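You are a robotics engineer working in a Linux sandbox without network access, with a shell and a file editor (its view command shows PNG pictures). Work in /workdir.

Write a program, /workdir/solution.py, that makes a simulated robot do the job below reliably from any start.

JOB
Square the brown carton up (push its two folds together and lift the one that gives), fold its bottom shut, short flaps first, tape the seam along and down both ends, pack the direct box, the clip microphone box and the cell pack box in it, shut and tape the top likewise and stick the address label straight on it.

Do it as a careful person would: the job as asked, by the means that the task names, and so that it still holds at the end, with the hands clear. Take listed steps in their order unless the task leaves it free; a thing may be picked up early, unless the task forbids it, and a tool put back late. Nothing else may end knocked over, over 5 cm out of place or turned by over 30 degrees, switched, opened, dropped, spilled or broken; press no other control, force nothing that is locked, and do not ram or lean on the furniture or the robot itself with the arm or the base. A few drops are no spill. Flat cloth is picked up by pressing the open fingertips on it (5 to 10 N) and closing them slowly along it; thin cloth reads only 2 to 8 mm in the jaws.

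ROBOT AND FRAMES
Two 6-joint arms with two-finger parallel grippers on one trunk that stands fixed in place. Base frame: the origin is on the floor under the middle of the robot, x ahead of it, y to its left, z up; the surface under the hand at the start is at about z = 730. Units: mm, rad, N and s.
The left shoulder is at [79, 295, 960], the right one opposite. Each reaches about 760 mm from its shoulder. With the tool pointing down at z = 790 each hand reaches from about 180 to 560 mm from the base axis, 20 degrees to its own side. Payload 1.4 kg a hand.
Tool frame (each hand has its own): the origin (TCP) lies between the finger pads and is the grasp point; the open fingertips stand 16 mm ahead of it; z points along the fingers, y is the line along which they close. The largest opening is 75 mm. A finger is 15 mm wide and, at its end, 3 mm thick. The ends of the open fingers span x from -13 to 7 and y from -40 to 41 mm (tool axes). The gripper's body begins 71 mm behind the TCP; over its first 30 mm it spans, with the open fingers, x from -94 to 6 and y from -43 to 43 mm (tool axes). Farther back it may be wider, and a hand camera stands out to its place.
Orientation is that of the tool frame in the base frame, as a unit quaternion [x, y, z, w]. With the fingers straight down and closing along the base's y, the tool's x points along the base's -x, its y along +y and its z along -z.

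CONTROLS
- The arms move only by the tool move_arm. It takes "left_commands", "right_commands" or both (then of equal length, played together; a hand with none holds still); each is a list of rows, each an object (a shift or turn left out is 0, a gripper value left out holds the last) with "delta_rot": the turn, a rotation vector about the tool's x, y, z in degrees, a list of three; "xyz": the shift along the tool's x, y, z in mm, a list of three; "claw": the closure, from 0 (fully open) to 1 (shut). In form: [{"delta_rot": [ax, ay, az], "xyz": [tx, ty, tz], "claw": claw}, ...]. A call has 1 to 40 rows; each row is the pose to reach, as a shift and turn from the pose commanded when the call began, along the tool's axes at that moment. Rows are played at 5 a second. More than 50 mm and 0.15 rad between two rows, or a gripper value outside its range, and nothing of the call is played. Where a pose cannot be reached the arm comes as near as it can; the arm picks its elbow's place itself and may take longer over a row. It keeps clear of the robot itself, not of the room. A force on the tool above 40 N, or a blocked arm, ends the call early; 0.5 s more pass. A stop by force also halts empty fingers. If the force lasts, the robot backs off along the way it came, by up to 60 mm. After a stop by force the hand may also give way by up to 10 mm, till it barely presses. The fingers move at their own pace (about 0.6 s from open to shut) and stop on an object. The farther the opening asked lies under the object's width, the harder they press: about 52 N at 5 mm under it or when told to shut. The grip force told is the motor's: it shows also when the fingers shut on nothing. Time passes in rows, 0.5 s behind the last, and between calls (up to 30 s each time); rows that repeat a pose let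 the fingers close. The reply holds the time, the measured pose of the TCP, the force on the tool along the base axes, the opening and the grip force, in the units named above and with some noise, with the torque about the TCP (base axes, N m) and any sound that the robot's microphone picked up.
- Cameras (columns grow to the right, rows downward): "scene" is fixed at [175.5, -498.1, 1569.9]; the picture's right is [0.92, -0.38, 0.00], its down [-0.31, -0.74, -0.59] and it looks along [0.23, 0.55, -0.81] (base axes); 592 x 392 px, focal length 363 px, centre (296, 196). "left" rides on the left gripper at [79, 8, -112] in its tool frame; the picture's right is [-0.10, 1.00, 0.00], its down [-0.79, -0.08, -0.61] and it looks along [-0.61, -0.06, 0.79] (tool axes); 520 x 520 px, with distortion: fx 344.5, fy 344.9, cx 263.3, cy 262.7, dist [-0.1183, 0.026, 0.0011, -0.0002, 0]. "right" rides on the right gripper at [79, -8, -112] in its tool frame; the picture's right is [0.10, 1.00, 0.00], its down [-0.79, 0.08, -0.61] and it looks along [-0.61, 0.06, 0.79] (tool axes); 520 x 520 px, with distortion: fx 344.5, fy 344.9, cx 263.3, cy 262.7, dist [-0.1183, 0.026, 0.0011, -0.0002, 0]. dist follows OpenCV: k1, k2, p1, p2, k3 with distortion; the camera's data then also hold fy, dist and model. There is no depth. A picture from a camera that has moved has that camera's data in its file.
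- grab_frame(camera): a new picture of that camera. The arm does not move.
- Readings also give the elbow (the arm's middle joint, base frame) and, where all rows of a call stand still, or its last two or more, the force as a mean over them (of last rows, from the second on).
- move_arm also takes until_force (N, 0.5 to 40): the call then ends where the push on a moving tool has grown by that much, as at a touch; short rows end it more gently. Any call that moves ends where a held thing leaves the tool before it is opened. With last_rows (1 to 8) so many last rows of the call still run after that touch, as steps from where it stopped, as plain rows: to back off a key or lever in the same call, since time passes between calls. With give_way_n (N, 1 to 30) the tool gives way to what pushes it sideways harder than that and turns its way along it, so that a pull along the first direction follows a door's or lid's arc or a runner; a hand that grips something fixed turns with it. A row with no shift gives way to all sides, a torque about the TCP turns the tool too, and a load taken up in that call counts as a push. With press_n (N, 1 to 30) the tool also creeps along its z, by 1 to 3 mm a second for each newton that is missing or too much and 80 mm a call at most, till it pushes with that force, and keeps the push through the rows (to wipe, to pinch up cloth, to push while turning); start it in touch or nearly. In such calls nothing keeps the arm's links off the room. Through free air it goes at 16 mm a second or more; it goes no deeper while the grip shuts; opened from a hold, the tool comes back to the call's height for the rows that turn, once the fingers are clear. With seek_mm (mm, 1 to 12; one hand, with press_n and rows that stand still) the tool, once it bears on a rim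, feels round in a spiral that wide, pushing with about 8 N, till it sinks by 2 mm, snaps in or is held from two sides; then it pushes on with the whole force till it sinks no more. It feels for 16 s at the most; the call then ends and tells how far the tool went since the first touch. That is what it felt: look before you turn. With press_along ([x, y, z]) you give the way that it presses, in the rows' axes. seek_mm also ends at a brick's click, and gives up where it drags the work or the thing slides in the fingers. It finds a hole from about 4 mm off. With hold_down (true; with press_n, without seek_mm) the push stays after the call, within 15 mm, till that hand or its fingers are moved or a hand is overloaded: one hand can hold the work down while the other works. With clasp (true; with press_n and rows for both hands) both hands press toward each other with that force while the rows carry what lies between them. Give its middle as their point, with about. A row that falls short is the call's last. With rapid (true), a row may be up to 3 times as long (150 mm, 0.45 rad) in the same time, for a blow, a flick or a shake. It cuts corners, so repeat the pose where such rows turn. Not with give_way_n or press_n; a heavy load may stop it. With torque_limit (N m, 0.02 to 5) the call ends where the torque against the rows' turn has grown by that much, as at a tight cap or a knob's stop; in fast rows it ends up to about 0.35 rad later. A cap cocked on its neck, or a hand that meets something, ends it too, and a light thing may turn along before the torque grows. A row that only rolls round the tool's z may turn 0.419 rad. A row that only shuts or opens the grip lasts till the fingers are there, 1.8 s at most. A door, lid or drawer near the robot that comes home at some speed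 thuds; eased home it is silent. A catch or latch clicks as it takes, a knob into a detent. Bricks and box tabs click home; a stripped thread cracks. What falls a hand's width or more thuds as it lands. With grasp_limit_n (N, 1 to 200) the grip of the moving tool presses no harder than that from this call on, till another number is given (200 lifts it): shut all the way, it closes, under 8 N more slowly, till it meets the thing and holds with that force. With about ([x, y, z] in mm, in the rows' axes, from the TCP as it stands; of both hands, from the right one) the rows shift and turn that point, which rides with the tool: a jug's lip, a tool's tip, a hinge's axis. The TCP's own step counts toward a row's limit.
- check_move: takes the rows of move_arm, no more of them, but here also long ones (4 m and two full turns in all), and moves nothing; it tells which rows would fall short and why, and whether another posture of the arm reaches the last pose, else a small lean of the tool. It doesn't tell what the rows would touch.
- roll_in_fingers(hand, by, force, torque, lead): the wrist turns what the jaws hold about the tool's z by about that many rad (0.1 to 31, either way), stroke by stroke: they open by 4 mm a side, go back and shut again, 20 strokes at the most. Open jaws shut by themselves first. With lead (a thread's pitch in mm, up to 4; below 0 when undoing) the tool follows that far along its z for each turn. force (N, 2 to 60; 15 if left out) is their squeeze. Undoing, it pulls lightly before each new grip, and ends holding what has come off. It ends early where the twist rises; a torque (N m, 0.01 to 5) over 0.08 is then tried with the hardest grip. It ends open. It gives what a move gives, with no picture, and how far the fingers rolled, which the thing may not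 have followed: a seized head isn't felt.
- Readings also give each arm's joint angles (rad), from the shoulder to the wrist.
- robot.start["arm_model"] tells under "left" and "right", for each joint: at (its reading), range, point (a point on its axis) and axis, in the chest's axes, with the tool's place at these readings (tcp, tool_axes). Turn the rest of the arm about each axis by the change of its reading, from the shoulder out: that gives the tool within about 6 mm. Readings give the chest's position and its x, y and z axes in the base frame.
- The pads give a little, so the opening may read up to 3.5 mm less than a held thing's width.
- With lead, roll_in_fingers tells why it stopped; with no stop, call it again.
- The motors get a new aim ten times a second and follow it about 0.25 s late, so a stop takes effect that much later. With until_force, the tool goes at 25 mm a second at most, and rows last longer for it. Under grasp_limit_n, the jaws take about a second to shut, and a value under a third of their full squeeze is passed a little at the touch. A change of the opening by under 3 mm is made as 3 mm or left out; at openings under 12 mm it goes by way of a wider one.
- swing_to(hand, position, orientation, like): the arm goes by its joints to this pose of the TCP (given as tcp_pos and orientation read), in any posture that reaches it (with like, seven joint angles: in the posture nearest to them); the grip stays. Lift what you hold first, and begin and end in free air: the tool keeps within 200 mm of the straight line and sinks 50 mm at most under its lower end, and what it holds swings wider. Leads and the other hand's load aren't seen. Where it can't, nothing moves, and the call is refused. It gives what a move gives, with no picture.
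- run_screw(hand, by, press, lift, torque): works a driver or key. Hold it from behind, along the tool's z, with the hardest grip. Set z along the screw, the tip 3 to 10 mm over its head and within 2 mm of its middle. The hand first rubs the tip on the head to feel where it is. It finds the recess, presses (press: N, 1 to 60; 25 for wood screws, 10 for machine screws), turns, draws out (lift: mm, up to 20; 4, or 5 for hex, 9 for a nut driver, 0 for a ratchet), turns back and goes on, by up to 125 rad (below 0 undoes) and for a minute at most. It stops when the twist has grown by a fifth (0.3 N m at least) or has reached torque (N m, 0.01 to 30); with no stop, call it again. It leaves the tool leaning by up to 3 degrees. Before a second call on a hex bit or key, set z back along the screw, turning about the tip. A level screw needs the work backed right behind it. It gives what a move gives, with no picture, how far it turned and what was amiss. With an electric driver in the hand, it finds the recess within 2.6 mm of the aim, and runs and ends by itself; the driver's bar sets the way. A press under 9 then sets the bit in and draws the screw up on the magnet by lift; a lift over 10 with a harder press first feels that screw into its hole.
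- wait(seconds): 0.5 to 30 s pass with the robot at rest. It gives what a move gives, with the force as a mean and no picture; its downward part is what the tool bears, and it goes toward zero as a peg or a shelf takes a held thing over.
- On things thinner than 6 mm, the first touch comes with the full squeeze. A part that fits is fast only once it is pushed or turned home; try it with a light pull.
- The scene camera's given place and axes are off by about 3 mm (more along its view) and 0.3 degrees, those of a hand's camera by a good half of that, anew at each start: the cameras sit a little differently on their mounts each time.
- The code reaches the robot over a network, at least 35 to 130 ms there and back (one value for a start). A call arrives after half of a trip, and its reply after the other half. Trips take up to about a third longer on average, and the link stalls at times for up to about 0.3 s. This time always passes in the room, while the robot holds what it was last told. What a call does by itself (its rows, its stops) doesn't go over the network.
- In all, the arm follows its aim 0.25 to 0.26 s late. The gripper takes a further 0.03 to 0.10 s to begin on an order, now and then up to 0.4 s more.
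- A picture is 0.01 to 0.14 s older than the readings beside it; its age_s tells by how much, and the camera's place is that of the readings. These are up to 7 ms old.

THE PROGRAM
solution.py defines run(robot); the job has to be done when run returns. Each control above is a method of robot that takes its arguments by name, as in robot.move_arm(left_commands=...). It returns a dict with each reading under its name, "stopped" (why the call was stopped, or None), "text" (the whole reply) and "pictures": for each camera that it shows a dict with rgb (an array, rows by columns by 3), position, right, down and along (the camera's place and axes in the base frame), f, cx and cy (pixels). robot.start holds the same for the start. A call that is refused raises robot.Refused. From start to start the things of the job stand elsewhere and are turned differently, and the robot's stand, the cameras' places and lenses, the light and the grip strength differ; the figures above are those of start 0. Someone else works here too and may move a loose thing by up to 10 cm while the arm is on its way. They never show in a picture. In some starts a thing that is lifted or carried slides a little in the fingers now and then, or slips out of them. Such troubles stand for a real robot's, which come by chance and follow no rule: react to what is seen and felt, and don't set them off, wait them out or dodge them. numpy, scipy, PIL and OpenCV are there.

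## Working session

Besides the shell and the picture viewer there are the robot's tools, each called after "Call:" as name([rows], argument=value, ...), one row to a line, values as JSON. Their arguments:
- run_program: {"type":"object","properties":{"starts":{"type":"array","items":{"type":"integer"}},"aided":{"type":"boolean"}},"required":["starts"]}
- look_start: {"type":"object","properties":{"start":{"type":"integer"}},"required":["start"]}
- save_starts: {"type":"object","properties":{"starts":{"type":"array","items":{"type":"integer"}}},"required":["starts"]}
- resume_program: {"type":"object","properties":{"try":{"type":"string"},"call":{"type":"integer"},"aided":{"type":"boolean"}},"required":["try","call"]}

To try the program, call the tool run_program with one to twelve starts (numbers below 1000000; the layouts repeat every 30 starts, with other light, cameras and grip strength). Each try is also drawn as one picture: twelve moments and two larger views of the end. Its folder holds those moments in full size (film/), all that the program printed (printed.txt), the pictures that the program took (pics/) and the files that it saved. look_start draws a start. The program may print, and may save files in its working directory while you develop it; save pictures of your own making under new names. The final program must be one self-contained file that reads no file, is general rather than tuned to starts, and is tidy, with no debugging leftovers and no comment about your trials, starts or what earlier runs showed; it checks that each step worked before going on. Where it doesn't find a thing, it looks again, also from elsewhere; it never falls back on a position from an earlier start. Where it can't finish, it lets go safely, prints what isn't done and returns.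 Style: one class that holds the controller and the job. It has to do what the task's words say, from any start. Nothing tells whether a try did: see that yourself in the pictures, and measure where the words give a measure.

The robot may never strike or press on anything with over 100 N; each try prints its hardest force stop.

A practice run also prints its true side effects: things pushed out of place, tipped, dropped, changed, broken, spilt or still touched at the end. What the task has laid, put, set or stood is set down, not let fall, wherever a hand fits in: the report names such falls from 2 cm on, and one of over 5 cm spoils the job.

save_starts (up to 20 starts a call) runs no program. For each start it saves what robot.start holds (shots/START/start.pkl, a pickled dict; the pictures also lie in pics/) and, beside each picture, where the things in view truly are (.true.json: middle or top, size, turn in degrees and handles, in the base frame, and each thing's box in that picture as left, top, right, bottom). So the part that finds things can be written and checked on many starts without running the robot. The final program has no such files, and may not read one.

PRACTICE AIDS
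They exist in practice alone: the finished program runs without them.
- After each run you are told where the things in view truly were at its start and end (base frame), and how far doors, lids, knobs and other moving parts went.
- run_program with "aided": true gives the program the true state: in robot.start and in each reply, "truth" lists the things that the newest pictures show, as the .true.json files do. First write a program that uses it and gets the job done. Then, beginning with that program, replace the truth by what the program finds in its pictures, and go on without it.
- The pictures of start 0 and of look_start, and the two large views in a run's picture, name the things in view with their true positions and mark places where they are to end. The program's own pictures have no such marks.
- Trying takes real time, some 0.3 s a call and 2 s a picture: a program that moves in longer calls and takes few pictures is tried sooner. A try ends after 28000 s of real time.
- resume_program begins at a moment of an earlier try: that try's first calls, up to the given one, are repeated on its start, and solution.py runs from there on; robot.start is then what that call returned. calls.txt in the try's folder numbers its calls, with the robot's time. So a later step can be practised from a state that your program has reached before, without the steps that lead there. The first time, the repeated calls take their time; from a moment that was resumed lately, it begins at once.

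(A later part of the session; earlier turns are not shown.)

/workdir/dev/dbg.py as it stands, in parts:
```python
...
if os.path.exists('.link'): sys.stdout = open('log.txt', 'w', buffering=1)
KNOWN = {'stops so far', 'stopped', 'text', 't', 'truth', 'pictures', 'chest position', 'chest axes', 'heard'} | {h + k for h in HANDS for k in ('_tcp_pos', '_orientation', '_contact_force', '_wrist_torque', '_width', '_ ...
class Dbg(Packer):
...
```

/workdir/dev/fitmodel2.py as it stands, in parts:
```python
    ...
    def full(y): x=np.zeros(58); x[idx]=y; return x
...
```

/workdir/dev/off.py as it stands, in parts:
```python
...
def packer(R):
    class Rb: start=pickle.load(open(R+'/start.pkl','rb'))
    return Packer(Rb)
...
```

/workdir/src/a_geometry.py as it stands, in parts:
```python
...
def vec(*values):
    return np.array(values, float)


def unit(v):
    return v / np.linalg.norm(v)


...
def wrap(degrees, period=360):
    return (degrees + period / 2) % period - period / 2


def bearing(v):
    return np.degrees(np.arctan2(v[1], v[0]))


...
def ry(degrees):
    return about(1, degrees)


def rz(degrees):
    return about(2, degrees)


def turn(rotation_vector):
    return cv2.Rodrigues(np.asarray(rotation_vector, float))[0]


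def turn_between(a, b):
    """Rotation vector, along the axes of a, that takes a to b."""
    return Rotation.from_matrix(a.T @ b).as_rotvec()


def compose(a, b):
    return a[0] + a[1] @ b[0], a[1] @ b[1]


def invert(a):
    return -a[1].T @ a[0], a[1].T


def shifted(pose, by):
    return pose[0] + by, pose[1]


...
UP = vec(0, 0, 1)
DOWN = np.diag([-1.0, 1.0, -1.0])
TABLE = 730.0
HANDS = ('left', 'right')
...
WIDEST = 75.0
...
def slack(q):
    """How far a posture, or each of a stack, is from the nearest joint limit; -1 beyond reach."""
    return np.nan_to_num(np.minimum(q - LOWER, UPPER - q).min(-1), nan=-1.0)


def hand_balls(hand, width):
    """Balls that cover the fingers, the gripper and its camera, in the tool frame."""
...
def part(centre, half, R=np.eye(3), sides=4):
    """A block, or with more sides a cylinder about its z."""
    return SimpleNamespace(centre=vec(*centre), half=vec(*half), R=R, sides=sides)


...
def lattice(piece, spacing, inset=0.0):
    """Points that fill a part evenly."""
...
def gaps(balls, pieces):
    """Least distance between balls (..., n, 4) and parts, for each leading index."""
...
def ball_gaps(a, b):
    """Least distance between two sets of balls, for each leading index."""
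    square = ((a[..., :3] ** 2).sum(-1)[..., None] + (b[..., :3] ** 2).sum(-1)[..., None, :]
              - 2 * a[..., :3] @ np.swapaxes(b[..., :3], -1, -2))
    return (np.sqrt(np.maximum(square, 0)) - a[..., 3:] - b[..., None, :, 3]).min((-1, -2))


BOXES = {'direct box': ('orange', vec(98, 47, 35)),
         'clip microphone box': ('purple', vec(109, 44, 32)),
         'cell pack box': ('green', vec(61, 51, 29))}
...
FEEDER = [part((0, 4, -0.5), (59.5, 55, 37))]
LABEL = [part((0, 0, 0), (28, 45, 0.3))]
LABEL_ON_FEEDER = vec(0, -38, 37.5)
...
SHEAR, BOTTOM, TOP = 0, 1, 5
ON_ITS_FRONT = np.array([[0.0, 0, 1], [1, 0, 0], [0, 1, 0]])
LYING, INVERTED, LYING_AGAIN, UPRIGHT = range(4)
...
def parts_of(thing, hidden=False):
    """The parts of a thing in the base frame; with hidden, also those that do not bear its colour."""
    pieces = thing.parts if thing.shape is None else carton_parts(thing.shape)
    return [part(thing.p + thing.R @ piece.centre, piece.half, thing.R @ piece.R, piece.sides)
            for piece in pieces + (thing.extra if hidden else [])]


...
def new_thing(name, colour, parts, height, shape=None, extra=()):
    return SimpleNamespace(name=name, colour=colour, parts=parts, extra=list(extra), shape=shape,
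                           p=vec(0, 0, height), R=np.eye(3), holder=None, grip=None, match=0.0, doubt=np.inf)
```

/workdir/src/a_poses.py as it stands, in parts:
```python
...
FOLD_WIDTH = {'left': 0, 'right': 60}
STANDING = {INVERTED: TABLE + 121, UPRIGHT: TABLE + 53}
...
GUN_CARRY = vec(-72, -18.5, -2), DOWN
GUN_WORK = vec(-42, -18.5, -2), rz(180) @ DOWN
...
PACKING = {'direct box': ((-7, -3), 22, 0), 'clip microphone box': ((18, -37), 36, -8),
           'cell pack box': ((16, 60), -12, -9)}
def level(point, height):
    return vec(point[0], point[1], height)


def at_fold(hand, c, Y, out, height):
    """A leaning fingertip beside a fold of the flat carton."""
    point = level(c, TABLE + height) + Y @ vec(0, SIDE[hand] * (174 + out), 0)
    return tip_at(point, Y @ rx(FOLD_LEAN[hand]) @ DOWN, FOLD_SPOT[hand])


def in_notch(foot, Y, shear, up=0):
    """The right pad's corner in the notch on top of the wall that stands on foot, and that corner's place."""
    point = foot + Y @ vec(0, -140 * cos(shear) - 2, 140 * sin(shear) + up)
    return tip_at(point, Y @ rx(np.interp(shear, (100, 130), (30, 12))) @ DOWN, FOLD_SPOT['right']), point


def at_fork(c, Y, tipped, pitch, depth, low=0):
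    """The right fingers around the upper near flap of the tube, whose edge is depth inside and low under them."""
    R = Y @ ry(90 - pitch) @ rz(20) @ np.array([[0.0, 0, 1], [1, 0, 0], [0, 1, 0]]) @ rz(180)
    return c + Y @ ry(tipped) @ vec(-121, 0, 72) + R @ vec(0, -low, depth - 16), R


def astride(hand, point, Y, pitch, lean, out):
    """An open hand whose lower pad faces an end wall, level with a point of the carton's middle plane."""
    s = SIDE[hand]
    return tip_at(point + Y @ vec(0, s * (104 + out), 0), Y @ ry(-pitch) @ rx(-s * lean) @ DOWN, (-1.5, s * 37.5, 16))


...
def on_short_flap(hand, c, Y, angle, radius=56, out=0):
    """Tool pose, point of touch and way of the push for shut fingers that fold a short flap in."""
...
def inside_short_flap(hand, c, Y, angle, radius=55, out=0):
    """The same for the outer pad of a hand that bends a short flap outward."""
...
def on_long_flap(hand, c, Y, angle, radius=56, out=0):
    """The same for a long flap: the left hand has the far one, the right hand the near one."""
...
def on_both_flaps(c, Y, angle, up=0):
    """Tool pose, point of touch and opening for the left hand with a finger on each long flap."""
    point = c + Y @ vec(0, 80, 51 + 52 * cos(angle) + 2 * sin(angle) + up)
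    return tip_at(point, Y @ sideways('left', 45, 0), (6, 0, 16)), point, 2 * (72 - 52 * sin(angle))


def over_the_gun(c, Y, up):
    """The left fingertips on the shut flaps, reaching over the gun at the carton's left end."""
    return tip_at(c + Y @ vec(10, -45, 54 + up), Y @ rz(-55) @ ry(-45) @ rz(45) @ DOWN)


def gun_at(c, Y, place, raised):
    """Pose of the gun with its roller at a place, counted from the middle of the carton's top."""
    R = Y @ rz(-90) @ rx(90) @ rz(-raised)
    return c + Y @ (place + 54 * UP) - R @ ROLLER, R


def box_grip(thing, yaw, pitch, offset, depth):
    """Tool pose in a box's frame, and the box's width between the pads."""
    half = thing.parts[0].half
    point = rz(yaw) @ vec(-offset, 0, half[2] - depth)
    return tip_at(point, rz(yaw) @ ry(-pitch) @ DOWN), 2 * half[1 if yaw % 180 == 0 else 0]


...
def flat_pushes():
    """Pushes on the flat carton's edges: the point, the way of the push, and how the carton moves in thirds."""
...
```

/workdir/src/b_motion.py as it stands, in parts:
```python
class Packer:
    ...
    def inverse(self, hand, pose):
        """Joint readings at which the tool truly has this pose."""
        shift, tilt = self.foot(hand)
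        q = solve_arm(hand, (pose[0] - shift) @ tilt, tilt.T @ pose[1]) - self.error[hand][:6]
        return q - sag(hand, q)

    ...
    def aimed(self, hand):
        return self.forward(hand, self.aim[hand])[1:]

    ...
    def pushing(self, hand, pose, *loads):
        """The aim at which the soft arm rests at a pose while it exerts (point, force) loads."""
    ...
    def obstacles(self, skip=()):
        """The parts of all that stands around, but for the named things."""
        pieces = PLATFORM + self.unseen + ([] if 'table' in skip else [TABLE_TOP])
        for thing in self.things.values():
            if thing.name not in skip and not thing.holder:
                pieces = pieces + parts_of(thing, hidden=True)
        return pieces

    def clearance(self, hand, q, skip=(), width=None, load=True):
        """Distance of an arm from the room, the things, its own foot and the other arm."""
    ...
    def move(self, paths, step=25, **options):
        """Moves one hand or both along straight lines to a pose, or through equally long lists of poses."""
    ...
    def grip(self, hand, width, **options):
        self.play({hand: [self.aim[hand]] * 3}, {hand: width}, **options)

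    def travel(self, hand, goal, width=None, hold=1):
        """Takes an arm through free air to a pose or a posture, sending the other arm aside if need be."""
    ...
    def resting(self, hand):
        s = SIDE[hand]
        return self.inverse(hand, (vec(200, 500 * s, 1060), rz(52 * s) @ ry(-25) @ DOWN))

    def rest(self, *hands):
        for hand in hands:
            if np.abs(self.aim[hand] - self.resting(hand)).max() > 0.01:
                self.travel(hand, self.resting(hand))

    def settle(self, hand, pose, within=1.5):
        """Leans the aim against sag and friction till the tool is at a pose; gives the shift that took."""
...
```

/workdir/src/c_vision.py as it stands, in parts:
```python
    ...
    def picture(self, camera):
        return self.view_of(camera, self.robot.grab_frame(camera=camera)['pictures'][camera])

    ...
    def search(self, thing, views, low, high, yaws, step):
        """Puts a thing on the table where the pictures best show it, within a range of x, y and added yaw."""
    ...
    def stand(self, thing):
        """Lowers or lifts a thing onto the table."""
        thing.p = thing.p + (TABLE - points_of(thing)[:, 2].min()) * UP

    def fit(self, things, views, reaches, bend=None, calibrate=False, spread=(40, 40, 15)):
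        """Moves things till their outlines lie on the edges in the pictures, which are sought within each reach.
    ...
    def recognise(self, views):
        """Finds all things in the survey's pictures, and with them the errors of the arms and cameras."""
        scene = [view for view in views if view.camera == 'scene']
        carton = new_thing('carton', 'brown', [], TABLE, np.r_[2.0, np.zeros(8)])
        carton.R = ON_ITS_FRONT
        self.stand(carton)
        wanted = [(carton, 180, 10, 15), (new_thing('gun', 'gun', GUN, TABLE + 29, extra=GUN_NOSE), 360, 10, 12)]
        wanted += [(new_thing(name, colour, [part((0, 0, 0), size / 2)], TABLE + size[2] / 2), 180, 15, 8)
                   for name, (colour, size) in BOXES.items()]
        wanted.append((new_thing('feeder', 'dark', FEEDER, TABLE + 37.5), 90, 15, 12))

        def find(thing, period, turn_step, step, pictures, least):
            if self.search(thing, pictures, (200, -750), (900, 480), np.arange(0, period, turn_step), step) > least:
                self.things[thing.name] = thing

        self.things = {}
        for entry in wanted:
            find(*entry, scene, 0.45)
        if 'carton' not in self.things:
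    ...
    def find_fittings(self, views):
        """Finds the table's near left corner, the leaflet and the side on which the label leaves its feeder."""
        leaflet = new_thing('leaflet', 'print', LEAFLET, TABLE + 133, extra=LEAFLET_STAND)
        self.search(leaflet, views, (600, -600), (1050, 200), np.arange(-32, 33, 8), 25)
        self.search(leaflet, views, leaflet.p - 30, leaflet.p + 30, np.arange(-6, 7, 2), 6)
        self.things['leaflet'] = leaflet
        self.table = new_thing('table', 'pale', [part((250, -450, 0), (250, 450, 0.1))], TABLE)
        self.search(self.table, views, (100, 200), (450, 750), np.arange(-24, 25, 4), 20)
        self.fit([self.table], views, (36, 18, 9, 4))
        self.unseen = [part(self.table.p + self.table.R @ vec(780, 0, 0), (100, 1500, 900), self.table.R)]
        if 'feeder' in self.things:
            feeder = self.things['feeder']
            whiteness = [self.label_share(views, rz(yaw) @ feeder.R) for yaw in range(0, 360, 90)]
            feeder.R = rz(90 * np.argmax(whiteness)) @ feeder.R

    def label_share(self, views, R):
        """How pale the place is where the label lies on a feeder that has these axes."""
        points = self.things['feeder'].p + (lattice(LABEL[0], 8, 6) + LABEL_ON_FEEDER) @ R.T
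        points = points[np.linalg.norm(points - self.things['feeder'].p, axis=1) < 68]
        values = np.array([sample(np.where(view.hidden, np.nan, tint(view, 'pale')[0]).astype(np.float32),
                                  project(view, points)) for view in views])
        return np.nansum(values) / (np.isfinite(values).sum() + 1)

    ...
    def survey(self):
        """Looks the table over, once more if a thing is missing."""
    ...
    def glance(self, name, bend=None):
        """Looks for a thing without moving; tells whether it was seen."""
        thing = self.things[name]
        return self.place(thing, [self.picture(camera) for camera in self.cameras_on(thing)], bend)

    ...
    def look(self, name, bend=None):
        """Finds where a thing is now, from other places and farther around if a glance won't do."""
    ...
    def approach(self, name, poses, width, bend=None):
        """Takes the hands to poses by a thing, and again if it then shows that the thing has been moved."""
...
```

```bash
cd /workdir && python3 - <<'EOF'
s=open('src/a_poses.py').read()
s=s.replace("rz(20) @ np.array([[0.0, 0, 1], [1, 0, 0], [0, 1, 0]]) @ rz(180)","rz(20) @ ry(90) @ rz(-90)")
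open('src/a_poses.py','w').write(s)
s=open('src/c_vision.py').read()
s=s.replace("        wanted.append((new_thing('feeder', 'dark', FEEDER, TABLE + 37.5), 90, 15, 12))\n","")
a=s.index("        if 'feeder' in self.things:"); b=s.index("    def label_share")
s=s[:a]+"\n"+s[b:]
s=s.replace('''        """Finds the table's near left corner, the leaflet and the side on which the label leaves its feeder."""
''','''        """Finds the feeder with the side on which the label leaves it, the leaflet and the table's near left corner."""
        feeder = self.things['feeder'] = new_thing('feeder', 'dark', FEEDER, TABLE + 37.5, extra=FEEDER_LIP)
        self.search(feeder, views, (250, -600), (950, 500), np.arange(0, 90, 10), 12)
        self.fit([feeder], views, (18, 9))
        feeder.R = rz(90 * np.argmax([self.label_share(views, rz(yaw) @ feeder.R) for yaw in range(0, 360, 90)])) @ feeder.R
        self.fit([feeder], views, (9, 6, 4))
''')
open('src/c_vision.py','w').write(s)
s=open('src/a_geometry.py').read()
s=s.replace("LABEL = [","FEEDER_LIP = [part((0, -55, 35), (45, 4, 2))]\nLABEL = [")
open('src/a_geometry.py','w').write(s)
EOF
cat > src/d_stations.py <<'EOF'

    # ---------------------------------------------------------------------------------- places to work at

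    def frame(self):
        """The carton's middle and heading."""
        carton = self.things['carton']
        return carton.p, rz(bearing(carton.R[:, 0]) - 90)

    def posed_carton(self, turns, c, Y, shape):
        """A copy of the carton after so many quarter turns away from the robot."""
        carton = copy.copy(self.things['carton'])
        carton.p, carton.R, carton.shape = c, Y @ ry(90 * turns) @ ON_ITS_FRONT, vec(*shape)
        self.stand(carton)
        return carton

    def set_carton(self, turns, c, Y, shape):
        self.turns, self.things['carton'] = turns, self.posed_carton(turns, c, Y, shape)

    def on_table(self, points):
        """How far inside the table's front and left edges the outermost point lies."""
        local = (points - self.table.p) @ self.table.R
        return np.minimum(local[..., 0], -local[..., 1]).min(-1)

    def ease(self, hand, poses, width, skip=(), load=None):
        """For each pose, the smaller of the arm's clearance and its joints' slack (1 mm for 0.01 rad)."""
        q = self.inverse(hand, (np.array([p for p, _ in poses]), np.array([R for _, R in poses])))
        ease = 100 * slack(q)
        good = ease > -10
        if good.any():
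            ease[good] = np.minimum(ease[good], self.clearance(hand, q[good], ('arm', *skip), width, load))
        return ease

    def rehearsal(self, station, c, Y):
        """The outermost tool poses (hand, poses, width, load) and the shapes of the carton in the work at a place."""
        gun = self.things['gun'], invert(GUN_WORK)
        straight, keys, cartons = np.r_[90, np.zeros(8)], [], []

        def tipping(middle, foot):
            end = level(middle, TABLE + foot) + Y @ vec(-15, 0, 0)
            poses = [at_fork(middle, Y, 0, 58, depth, 5) for depth in (-35, 28)]
            keys.append(('right', poses + [at_fork(end, Y, 90, 0, 28)], 45, None))

        def sliding(middle):
            keys.extend((hand, [astride(hand, level(middle, z) + Y @ vec(-44, 0, 0), Y, 52, 42, 15)
                                for z in (800, 900)], WIDEST, None) for hand in HANDS)

        if station == 'square':
            tube = level(c, TABLE + 74) + Y @ vec(0, 70, 0)
            keys += [(hand, [at_fold(hand, c, Y, 10, z) for z in (4, 70)], FOLD_WIDTH[hand], None) for hand in HANDS]
            keys.append(('right', [in_notch(tube + Y @ vec(0, -100, -70), Y, a)[0] for a in (60, 100, 135)], 60, None))
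            tipping(tube, 121)
            cartons = [self.posed_carton(LYING, c + Y @ vec(0, y, 0), Y, np.r_[shear, np.zeros(8)])
                       for y, shear in ((0, 2), (70, 90), (120, 135))]
        for turns in {'tape': STANDING, 'pack': [UPRIGHT]}.get(station, []):
            middle = level(c, STANDING[turns])
            cartons.append(self.posed_carton(turns, middle, Y, np.r_[90, [90 * (turns == UPRIGHT)] * 4, np.zeros(4)]))
            for hand in HANDS:
                folds = [on_short_flap(hand, middle, Y, *a)[0] for a in ((0, 56, 25), (90,), (145,))]
                if station == 'pack':
                    folds += [on_short_flap(hand, middle, Y, 0, 35, 65)[0], inside_short_flap(hand, middle, Y, 0)[0]]
                else:
                    folds += [on_long_flap(hand, middle, Y, *a)[0] for a in ((0, 56, 18), (90,))]
                keys.append((hand, folds, 0, None))
            if turns == UPRIGHT:
                sliding(middle)
            if station == 'tape':
                keys.append(('left', [on_both_flaps(middle, Y, 48)[0], over_the_gun(middle, Y, 0),
                                      over_the_gun(middle, Y, 50)], 40, None))
                way = ((-150, -50, 80), (-116, -50, 80), (-86, 18, 76), (20, 12, 35), (88, 12, 3), (119, -55, 3),
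                       (220, -55, 45))
                keys.append(('right', [compose(gun_at(middle, Y, vec(3, y, z), raised), GUN_WORK)
                                       for y, z, raised in way], 22, gun))
        if station == 'tape':
            keys += [(hand, [astride(hand, level(c, 851) + Y @ vec(-44, 0, 0), Y, 62, 45, 15),
                             astride(hand, level(c, 848) + Y @ vec(15, 0, 0), Y, -10, 45, 15)], WIDEST, None)
                     for hand in HANDS]
            tube = level(c, TABLE + 74) + Y @ vec(15, 0, 0)
            tipping(tube, 53)
            cartons.append(self.posed_carton(LYING_AGAIN, tube, Y, np.r_[90, [90] * 4, np.zeros(4)]))
        if station == 'pack':
            cartons.append(self.posed_carton(UPRIGHT, c, Y, np.r_[90, [90] * 4, -60, -60, 0, 0]))
            keys += [('left', [self.packing_pose(name, level(c, STANDING[UPRIGHT]), Y, up)[0] for up in (6, 95)],
                      60, None) for name in BOXES]
        return keys, cartons

    def comfort(self, station, c, Y, skip=()):
        """The least room, slack and support that a place offers for its work."""
        keys, cartons = self.rehearsal(station, c, Y)
        skip = ('table', 'carton', *BOXES, *skip)
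        eases = [self.ease(hand, poses, width, skip + ('gun',) * bool(load), load).min()
                 for hand, poses, width, load in keys]
        for carton in cartons:
            points = np.vstack([lattice(piece, 70) for piece in parts_of(carton)])
            eases += [gaps(np.c_[points, np.zeros(len(points))], self.obstacles(skip)),
                      self.on_table(carton.p[None]) - (65 if station == 'square' else 55)]
        return min(eases)

    def best_place(self, station, wanted, skip=(), enough=18):
        """The most comfortable place for a station, and of good ones the nearest to the wanted x, y and yaw."""
        def worth(x):
            return (min(self.comfort(station, level(x, TABLE), rz(x[2]), skip), enough)
                    - 0.03 * np.linalg.norm((x - wanted) * (1, 1, 3)))

        starts = [wanted + (dx, dy, 0) for dx in (0, -35, 40) for dy in (0, -60, 60)]
        scores = [worth(x) for x in starts]
        best, score = starts[np.argmax(scores)], max(scores)
        for size in (24, 24, 12, 12, 6):
            for step in np.vstack([np.eye(3), -np.eye(3)]) * (size, size, size / 3):
                value = worth(best + step)
                if value > score:
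                    best, score = best + step, value
        return level(best, TABLE), rz(best[2])

    def choose_stations(self):
        """Settles where the carton is squared, taped and packed; the gun and the boxes will make way."""
        self.stations['tape'] = self.best_place('tape', vec(440, -110, 3), ['gun'])
        self.stations['pack'] = self.best_place('pack', vec(410, 45, 0), ['gun'])
        self.stations['square'] = self.frame()
        if self.comfort('square', *self.frame(), ['gun']) < 10:
            self.stations['square'] = self.best_place('square', vec(440, -160, 0), ['gun'], 25)

    def reserved(self, stations):
        """Balls that fill the room which the arms and the carton need at these stations."""
        balls, cartons = [], []
        for station in stations:
            keys, shapes = self.rehearsal(station, *self.stations[station])
            cartons += shapes
            for hand, poses, width, load in keys:
                for pose in poses:
                    q = self.inverse(hand, pose)
                    balls += [] if np.isnan(q).any() else [self.balls(hand, q, width, load)]
        if 'square' in stations:
            (a, A), (b, B) = self.frame(), self.stations['square']
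            spin = wrap(bearing(B[:, 0]) - bearing(A[:, 0]))
            cartons += [self.posed_carton(LYING, a + (b - a) * share, rz(spin * part_way) @ A, self.things['carton'].shape)
                        for share in (0, 1) for part_way in np.linspace(0, 1, 1 + int(abs(spin) / 15))]
        points = np.vstack([lattice(piece, 50) for carton in cartons for piece in parts_of(carton)])
        balls = np.vstack(balls + [np.c_[points, np.full(len(points), 8)]])
        return balls[balls[:, 2] - balls[:, 3] < TABLE + 85]

    def room_for(self, thing, reserved):
        """How far a thing is from the reserved room, from all other things and from the table's edges."""
        pieces = parts_of(thing, hidden=True)
        points = np.vstack([lattice(piece, 30) for piece in pieces])
        others = self.obstacles(('table', 'carton', thing.name))
        return min(gaps(reserved, pieces), gaps(np.c_[points, np.zeros(len(points))], others) - 8,
                   self.on_table(points) + 8)

    def free_places(self, thing, reserved, xs, ys, yaws):
        """Copies of a thing at places on the table, each with its room, if it has any."""
        places = []
        for x, y in itertools.product(xs, ys):
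            ball = vec(x, y, thing.p[2], 20)[None]
            if ball_gaps(ball, reserved) < 0 or self.on_table(ball[:, :3]) < 25:
                continue
            near = reserved[np.linalg.norm(reserved[:, :2] - (x, y), axis=1) < 260]
            for yaw in yaws:
                moved = copy.copy(thing)
                moved.p, moved.R = ball[0, :3], rz(yaw)
                places.append((self.room_for(moved, near if len(near) else reserved), moved))
        return [place for place in places if place[0] > -10]
EOF
cat > src/e_handling.py <<'EOF'

    # ------------------------------------------------------------------------------- taking and setting down

    def holding(self, hand, width):
        return abs(self.reply[hand + '_width'] - width) < 9 and self.reply[hand + '_gripper_force'] > 4

    def bearing_load(self, hand, pose, *loads):
        """The aim for a pose with the weight of what the hand holds, and further loads."""
        thing = self.load(hand)
        if thing:
            weight = 3.5 if thing.name == 'gun' else 1.5
            loads += ((compose(compose(pose, thing.grip), (vec(25 * (thing.name == 'gun'), 0, 0), np.eye(3)))[0], weight * UP),)
        return self.pushing(hand, pose, *loads) if loads else pose

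    def check_grip(self, hand):
        """Measures in the hand's picture how its load lies between the pads."""
        thing = self.load(hand)
        if not self.holding(hand, thing.girth):
            raise RuntimeError(f'the {thing.name} has left the hand')
        views, old = [self.picture(hand)], copy.copy(thing)
        self.fit([thing], views, (24, 12, 6), spread=(8, 8, 6))
        if thing.match < 0.45:
            views.append(self.picture('scene'))
            tries = []
            for along, spin in itertools.product((0, -30, 30, -60, 60, -90, 90), (0, -20, 20)):
                vars(thing).update(vars(old))
                p, R = self.pose(hand)
                swing = turn(R[:, 1] * np.radians(spin))
                thing.p, thing.R = p + swing @ (old.p + along * old.R[:, 0] - p), swing @ old.R
                self.fit([thing], views, (24, 12, 6), spread=(20, 12, 10))
                tries.append(copy.copy(thing))
            best = max(tries, key=lambda tried: tried.match)
            vars(thing).update(vars(best if best.match > 0.5 and best.doubt < 8 else old))

    def take(self, hand, name, grip, girth, force):
        """Takes a thing from the table with a grip given in its frame, and lifts it."""
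        def at(up):
            return shifted(compose((self.things[name].p, self.things[name].R), grip), up * UP)

        opening = min(WIDEST, girth + (44 if name == 'gun' else 20))
        for _ in range(3):
            self.approach(name, lambda: {hand: at(60)}, {hand: opening})
            self.move({hand: at(22)}, hold=1)
            self.move({hand: shifted(at(0), self.settle(hand, at(22)))}, step=10, hold=1)
            self.grip(hand, 0, grasp_limit_n=force)
            thing = self.things[name]
            if self.holding(hand, girth):
                thing.holder, thing.girth = hand, girth
                thing.grip = compose(invert(self.pose(hand)), (thing.p, thing.R))
                thing.grip = np.r_[thing.grip[0][0], invert(grip)[0][1], thing.grip[0][2]], invert(grip)[1]
                try:
                    self.move({hand: [self.bearing_load(hand, at(up)) for up in (12, 60)]}, step=12, hold=3)
                    self.check_grip(hand)
                    return thing
                except RuntimeError:
                    if self.holding(hand, girth):
                        raise
                    self.lose(thing)
            self.grip(hand, opening)
            self.move({hand: at(60)})
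            self.look(name)
        raise RuntimeError(f'the {name} does not stay in the hand')

    def lose(self, thing):
        """Takes a thing that is no longer held to lie on the table under the hand."""
        height = 29 if thing.name == 'gun' else thing.parts[0].half[2]
        thing.p, thing.R, thing.holder = level(thing.p, TABLE + height), rz(bearing(thing.R[:, 0])), None

    def set_down(self, hand, place):
        """Sets the hand's load down on the table with a pose, and leaves it."""
        thing = self.load(hand)

        def at(up):
            return shifted(compose(place, invert(thing.grip)), up * UP)

        self.travel(hand, self.bearing_load(hand, at(50)), hold=2)
        self.check_grip(hand)
        self.move({hand: self.bearing_load(hand, at(12))}, step=15, hold=1)
        self.move({hand: at(-1)}, step=5, hold=2)
        self.grip(hand, min(WIDEST, thing.girth + (44 if thing.name == 'gun' else 20)))
        thing.holder, thing.p, thing.R = None, *place
        self.move({hand: at(60)}, hold=1)
        self.glance(thing.name)

    def grip_ease(self, hand, thing, grips, opening, skip=()):
        """For each grip, how easily a hand gets to a thing with it and away again."""
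        poses = [shifted(compose((thing.p, thing.R), grip), up * UP) for grip in grips for up in (0, 60)]
        ease = self.ease(hand, poses, opening, (thing.name, 'table', *skip))
        ground = [(p + hand_balls(hand, opening)[:12, :3] @ R.T)[:, 2].min() - TABLE - 20 for p, R in poses[::2]]
        return np.minimum(ease.reshape(-1, 2).min(1), ground)

    # -------------------------------------------------------------------------------------- clearing the way

    def packing_pose(self, name, c, Y, up):
        """The left tool's pose, and the box's, with a box so high over its place in the upright carton."""
        (x, y), offset, lean = PACKING[name]
        box = self.things[name]
        place = c + Y @ vec(x, y, box.parts[0].half[2] - 45 + up), Y @ ry(lean) @ rz(90)
        return compose(place, box_grip(box, 180, 0, offset, 11)[0]), place

    def packing_grips(self, box):
        return [box_grip(box, yaw, 0, PACKING[box.name][1], 11)[0] for yaw in (180, 0)]

    def readiness(self, box):
        """How easily the left hand could take a box for packing, with the open carton at its packing place."""
        present = self.things['carton']
        self.things['carton'] = self.posed_carton(UPRIGHT, *self.stations['pack'], np.r_[90, [90] * 4, -40, -40, 0, 0])
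        ease = self.grip_ease('left', box, self.packing_grips(box), 2 * box.parts[0].half[1] + 20).max()
        self.things['carton'] = present
        return ease

    def transfer_plan(self, hand, box, places):
        """The best (worth, grip, girth, place) to take a box to one of some (worth, box) places with a hand."""
        yaws = range(0, 360, 90 if box.parts[0].half[0] < 32 else 180)
        grips = [box_grip(box, yaw, pitch, 0, 18) + (abs(pitch),)
                 for yaw in yaws for pitch in (0, 12, -12, 24, -24, 36, -36, 45, -45, 52, -52, 60, -60)]
        opening = min(WIDEST, max(girth for _, girth, _ in grips) + 20)
        start = self.grip_ease(hand, box, [grip for grip, _, _ in grips], opening)
        usable = [k for k in np.argsort(-start)[:8] if start[k] > -1]
        plans = []
        for worth, place in places[:40] if usable else []:
            for spin in yaws if len(yaws) == 2 else (0, 180):
                turned = copy.copy(place)
                turned.R = place.R @ rz(spin)
                end = self.grip_ease(hand, turned, [grips[k][0] for k in usable], opening)
                plans += [(min(start[k], there, 12) + worth - 0.05 * grips[k][2], *grips[k][:2], (turned.p, turned.R))
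                          for k, there in zip(usable, end) if there > -1]
        return max(plans, key=lambda plan: plan[0], default=None)

    def transfer(self, hand, name, plan):
        self.take(hand, name, *plan[1:3], 25)
        self.set_down(hand, plan[3])

    def parking_places(self, box, reserved):
        """Places for a box that are out of the way and handy for packing, the best first."""
        places = self.free_places(box, reserved, range(230, 560, 30), range(170, 520, 30), range(0, 180, 30))
        places = sorted(places, key=lambda place: -min(place[0], 25))[:160]
        places = [(min(room, self.readiness(moved), 20) + 0.02 * moved.p[1], moved) for room, moved in places]
        return sorted(places, key=lambda place: -place[0])

    def park_boxes(self):
        """Moves each box that is in the way, or not handy for packing, to the left."""
        reserved = self.reserved(self.stations if self.things['carton'].shape[SHEAR] < 20 else ['pack'])
        waiting = [name for name in BOXES if name not in self.packed]
        for _ in range(3 * len(waiting) + 1):
            state = {name: min(self.room_for(self.things[name], reserved), self.readiness(self.things[name]))
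                     for name in waiting}
            for name in sorted(waiting, key=lambda name: -self.things[name].p[1]):
                box = self.things[name]
                if state[name] > 8:
                    continue
                places = [place for place in self.parking_places(box, reserved) if place[0] > state[name] + 12]
                plan = self.transfer_plan('left', box, places)
                if plan:
                    self.transfer('left', name, plan)
                    break
                plan = self.relay_plan(box) if places else None
                if plan:
                    self.transfer('right', name, plan)
                    self.rest('right')
                    break
            else:
                return

    def relay_plan(self, box):
        """A plan for the right hand to bring a box to where the left one gets it well."""
        points = np.vstack([lattice(piece, 40) for piece in parts_of(self.things['carton'])])
        places = self.free_places(box, np.c_[points, np.full(len(points), 8)], range(280, 620, 40), range(-160, 240, 40),
                                  range(0, 180, 45))
        grips = [box_grip(box, yaw, pitch, 0, 18)[0] for yaw in (0, 180) for pitch in (0, 24)]
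        places = [(min(room, self.grip_ease('left', moved, grips, WIDEST).max(), 12) - 0.01 * moved.p[1], moved)
                  for room, moved in places if room > 5 and np.linalg.norm(moved.p - box.p) > 50]
        return self.transfer_plan('right', box, sorted([p for p in places if p[0] > 4], key=lambda place: -place[0]))

    def carry_gun(self, place):
        self.take('right', 'gun', GUN_CARRY, 22, 200)
        self.set_down('right', place)

    def ready_gun(self):
        """Turns the gun to where the right hand can take it for work, clear of the carton's stations."""
        gun = self.things['gun']
        self.gun_home = self.gun_home or (gun.p, gun.R)
        reserved = self.reserved(self.stations if self.things['carton'].shape[SHEAR] < 20 else ['tape'])
        places = self.free_places(gun, reserved, range(300, 600, 30), range(-620, -330, 30), range(20, 120, 10))
        places = sorted(places, key=lambda place: -min(place[0], 30))
        worth = [min(room, self.grip_ease('right', moved, [GUN_CARRY, GUN_WORK], 66).min(), 20)
                 - 0.01 * np.linalg.norm(moved.p - gun.p) for room, moved in places]
        if not places or max(worth) < -5:
            raise RuntimeError('there is no place for the gun')
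        best = places[np.argmax(worth)][1]
        self.stations_gun = best.p, best.R
        self.carry_gun((best.p, best.R))
        self.rest('right')

    def return_gun(self):
        for _ in range(3):
            gun = self.look('gun')
            if (np.linalg.norm(gun.p - self.gun_home[0]) < 20
                    and np.linalg.norm(turn_between(gun.R, self.gun_home[1])) < 0.17):
                return
            self.carry_gun(self.gun_home)
        raise RuntimeError('the gun is not back in its place')

    # --------------------------------------------------------------------------------- moving the flat carton

    def push_poses(self, c, yaw, pushes, lean, flip):
        """Poses of a hand whose two fingertips make each push, at its start and after each third."""
        point, way, track, spin = pushes
        turned = rz(yaw + spin)
        points = level(c, TABLE + 4.5) + track @ rz(yaw).T + (turned @ point[:, None, :, None])[..., 0]
        R = turned @ rz(way)[:, None] @ ry(lean) @ rz(180 * (not flip)) @ DOWN
        return points - R @ vec(-9 if flip else 6, 0, 16), R

    def push_options(self, c, yaw, pushes):
        """The pushes that can be made on the flat carton at a place: index, hand, lean, flip and where it ends."""
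        _, _, track, spin = pushes
        middles = level(c, TABLE + 8) + track @ rz(yaw).T
        rim = np.vstack([lattice(part((0, 0, 0), half), 35) * side + shift for side in (1, -1)
                         for half, shift in (((0, 171, 0), vec(121 * side, 0, 0)), ((121, 0, 0), vec(0, 171 * side, 0)))])
        rims = middles[..., None, :] + rim @ np.swapaxes(rz(yaw + spin), -1, -2)
        room = gaps(np.concatenate([rims, 0 * rims[..., :1]], -1), self.obstacles(('table', 'carton')))
        support = self.on_table(middles[..., None, :])
        good = ((room[:, 1:].min(1) > np.minimum(room[:, 0] - 1, 12))
                & (support[:, 1:].min(1) > np.minimum(support[:, 0] - 1, 70)))
        ways = [(hand, lean, flip) for hand in HANDS
                for lean, flip in ((0, 0), (-20, 0), (15, 0), (-20, 1), (30, 0), (-40, 0), (-40, 1))]
        postures = np.array([self.inverse(hand, self.push_poses(c, yaw, pushes, lean, flip)) for hand, lean, flip in ways])
        easy = np.minimum(slack(postures).min(-1), 0.3) - 0.005 * np.arange(len(ways))[:, None] % 0.035
        chosen, options = easy.argmax(0), []
        for hand in HANDS:
            picked = [k for k in np.flatnonzero(good & (easy.max(0) > 0.08)) if ways[chosen[k]][0] == hand]
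            if picked:
                free = self.clearance(hand, postures[chosen[picked], picked][:, ::3], ('table', 'carton', 'arm'), WIDEST)
                options += [(k, *ways[chosen[k]], middles[k, -1], yaw + spin[k, -1])
                            for k, room in zip(picked, free.min(1)) if room > 16]
        return options

    def next_push(self, pushes):
        """The first push of the best series that a beam search finds toward the squaring place."""
        goal, heading = self.stations['square']

        def miss(c, yaw):
            return np.linalg.norm((c - goal)[:2]) + 3 * abs(wrap(yaw - bearing(heading[:, 0])))

        c, Y = self.frame()
        beam = [(miss(c, bearing(Y[:, 0])), None, c, bearing(Y[:, 0]))]
        best = beam[0][:2]
        for depth in range(1, 10):
            reached = {}
            for _, first, c, yaw in beam:
                for option in self.push_options(c, yaw, pushes):
                    end = option[-2:]
                    reached.setdefault(tuple(np.r_[end[0][:2] / 25, end[1] / 10].round()), (miss(*end), first or option, *end))
            beam = sorted(reached.values(), key=lambda entry: entry[0])[:8]
            if beam and beam[0][0] + 10 * depth < best[0]:
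                best = beam[0][0] + 10 * depth, beam[0][1]
            if not beam or best[0] < 10 * depth + 22:
                break
        return best[1]

    def move_flat_carton(self):
        """Pushes the flat carton about by its edges till it lies well for squaring."""
        pushes = flat_pushes()
        wanted = min(self.comfort('square', *self.stations['square']) - 5, 10)
        for _ in range(20):
            option = None if self.comfort('square', *self.frame()) > wanted else self.next_push(pushes)
            if option is None:
                return
            index, hand, lean, flip = option[:4]

            def track(back=0, up=0):
                c, Y = self.frame()
                points, R = self.push_poses(c, bearing(Y[:, 0]), pushes, lean, flip)
                return [(p + up * UP - back * Y @ rz(pushes[1][index])[:, 0], axes) for p, axes in zip(points[index], R[index])]

            self.approach('carton', lambda: {hand: track(14, 40)[0]}, {hand: WIDEST})
            self.move({hand: track(11, 3)[0]}, step=12, hold=1)
            lead = self.settle(hand, track(11, 3)[0])
            self.move({hand: [shifted(pose, lead) for pose in track()]}, step=10, hold=2)
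            self.move({hand: shifted(self.aimed(hand), 45 * UP + 6 * unit(track()[-2][0] - track()[-1][0]))}, step=12, hold=1)
            self.set_carton(LYING, option[4], rz(option[5]), self.things['carton'].shape)
            self.look('carton')
EOF
cat > dev/o6.py <<'EOF'
# station choice on all layouts from saved surveys
from off import *
def setup(R):
    P=packer(R); P.error,P.things,P.table,T=pickle.load(open(R+'/survey.pkl','rb')); P.unseen=[part(P.table.p+P.table.R@vec(780,0,0),(100,1500,900),P.table.R)]
    P.aim={h:P.resting(h) for h in HANDS}; return P
def fmt(c,Y): return f"({c[0]:.0f},{c[1]:.0f},{bearing(Y[:,0]):.0f})"
def one(R):
    P=setup(R); t=time.process_time(); P.choose_stations()
    o=f"{R.split('start')[-1]:>2} {time.process_time()-t:.0f}s flat{fmt(*P.frame())}"
    for k,v in P.stations.items(): o+=f" {k[0]}{fmt(*v)}{P.comfort(k,*v,['gun']):.0f}"
    def carry(place): g=P.things['gun']; nonlocal o; o+=f" gun e{P.grip_ease('right',g,[GUN_CARRY],66)[0]:.0f}"; g.p,g.R=place; o+=fmt(*place)+f"{P.room_for(g,P.reserved(P.stations)):.0f}/{P.grip_ease('right',g,[GUN_CARRY,GUN_WORK],66).min():.0f}"
    def transfer(hand,name,plan): b=P.things[name]; b.p,b.R=plan[3]; nonlocal o; o+=f" {hand[0].upper()}{name[:2]}{fmt(*plan[3])}"
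    P.carry_gun=carry; P.transfer=transfer; P.rest=lambda *a:0
    try: P.ready_gun()
    except RuntimeError as e: o+=' '+str(e)
    P.park_boxes(); res=P.reserved(P.stations)
    o+=' ='+' '.join(f"{P.room_for(P.things[n],res):.0f}/{P.readiness(P.things[n]):.0f}" for n in BOXES)+f" {time.process_time()-t:.0f}s"
    pushes=flat_pushes(); wanted=min(P.comfort('square',*P.stations['square'])-5,10); n=''
    for i in range(20):
        op=None if P.comfort('square',*P.frame())>wanted else P.next_push(pushes)
        if op is None: break
        n+=op[1][0]; P.set_carton(LYING,op[4],rz(op[5]),P.things['carton'].shape)
    return o+f" push {n} {fmt(*P.frame()) if n else ''}{P.comfort('square',*P.frame()):.0f} {time.process_time()-t:.0f}s"
if __name__=='__main__':
    from multiprocessing import Pool
    RR=sorted(glob.glob('/workdir/runs/'+sys.argv[1]),key=lambda r:int(r.split('start')[-1]))
    for o in (map(one,RR) if len(RR)==1 else Pool(2).imap(one,RR)): print(o,flush=True)
EOF
export OMP_NUM_THREADS=1 OPENBLAS_NUM_THREADS=1; python3 dev/o1.py '068_*' && timeout 500 python3 dev/o6.py '068_*'
```

```text
 0 13s C[-6.8 1.7]-.1/.93 gu[-7 4]-0/.7 fe[-6 1]-1/.6 le[-48 -1]-1/.0 di[-7 3]0/.8 cl[-6 4]-0/1.0 ce[-7 2]-1/1.0 T[237 493]0/.5
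 2 13s C[-.9 .7].3/.92 gu[-1 3]-0/.8 fe[-3 1]1/.7 le[-39 17]-1/.0 di[-1 1]0/1.0 cl[-1 2]1/.9 ce[-0 1]0/1.0 T[248 345]-0/.6
 12 12s C[-2 -2.3]-.1/.89 gu[-3 -3]-0/.8 fe[-3 -2]1/.6 le[-43 13]-2/.0 di[-2 -0]-0/1.0 cl[-2 -1]-0/1.0 ce[-3 -3]0/.9 T[195 392]0/.6
 22 13s C[-3.6 .2].2/.93 gu[-4 1]0/.9 fe[-6 -22]-34/.3 le[-55 -28]0/.0 di[-5 1]-0/.9 cl[-4 0]0/.9 ce[-4 1]0/.9 T[389 290]0/.4
 0 2s flat(415,-170,2) t(423,-92,3)3 p(414,45,0)18 s(381,-172,0)16 gun e39(480,-500,40)21/28 Lcl(320,440,180) Lce(440,440,0) =16/37 27/48 27/28 5s push r (375,-171,2)11 6s
 2 2s flat(406,-149,153) t(429,-92,3)14 p(410,45,0)21 s(393,-172,0)20 gun e50(480,-530,50)23/37 Ldi(440,290,0) Lcl(290,260,90) Rce(280,0,90) Lce(530,200,90) =30/33 18/27 22/12 8s push rrrrr (395,-174,-2)15 12s
12 2s flat(337,-244,7) t(435,-86,3)18 p(399,63,0)16 s(375,-226,-10)18 gun e71(390,-590,20)39/24 Ldi(290,350,180) Lcl(440,350,180) Rce(520,-40,-45) Lce(530,260,-90) =27/57 28/57 31/23 7s push rr (341,-222,-9)-8 9s
22 2s flat(537,-308,-15) t(423,-110,3)-22 p(462,93,0)12 s(452,-160,0)-3 there is no place for the gun Rdi(480,120,0) Ldi(530,260,0) Rcl(440,40,90) Rce(520,0,180) Lce(440,260,-90) =8/-13 -16/-14 8/-6 5s push rrr (472,-197,3)-100 10s
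```

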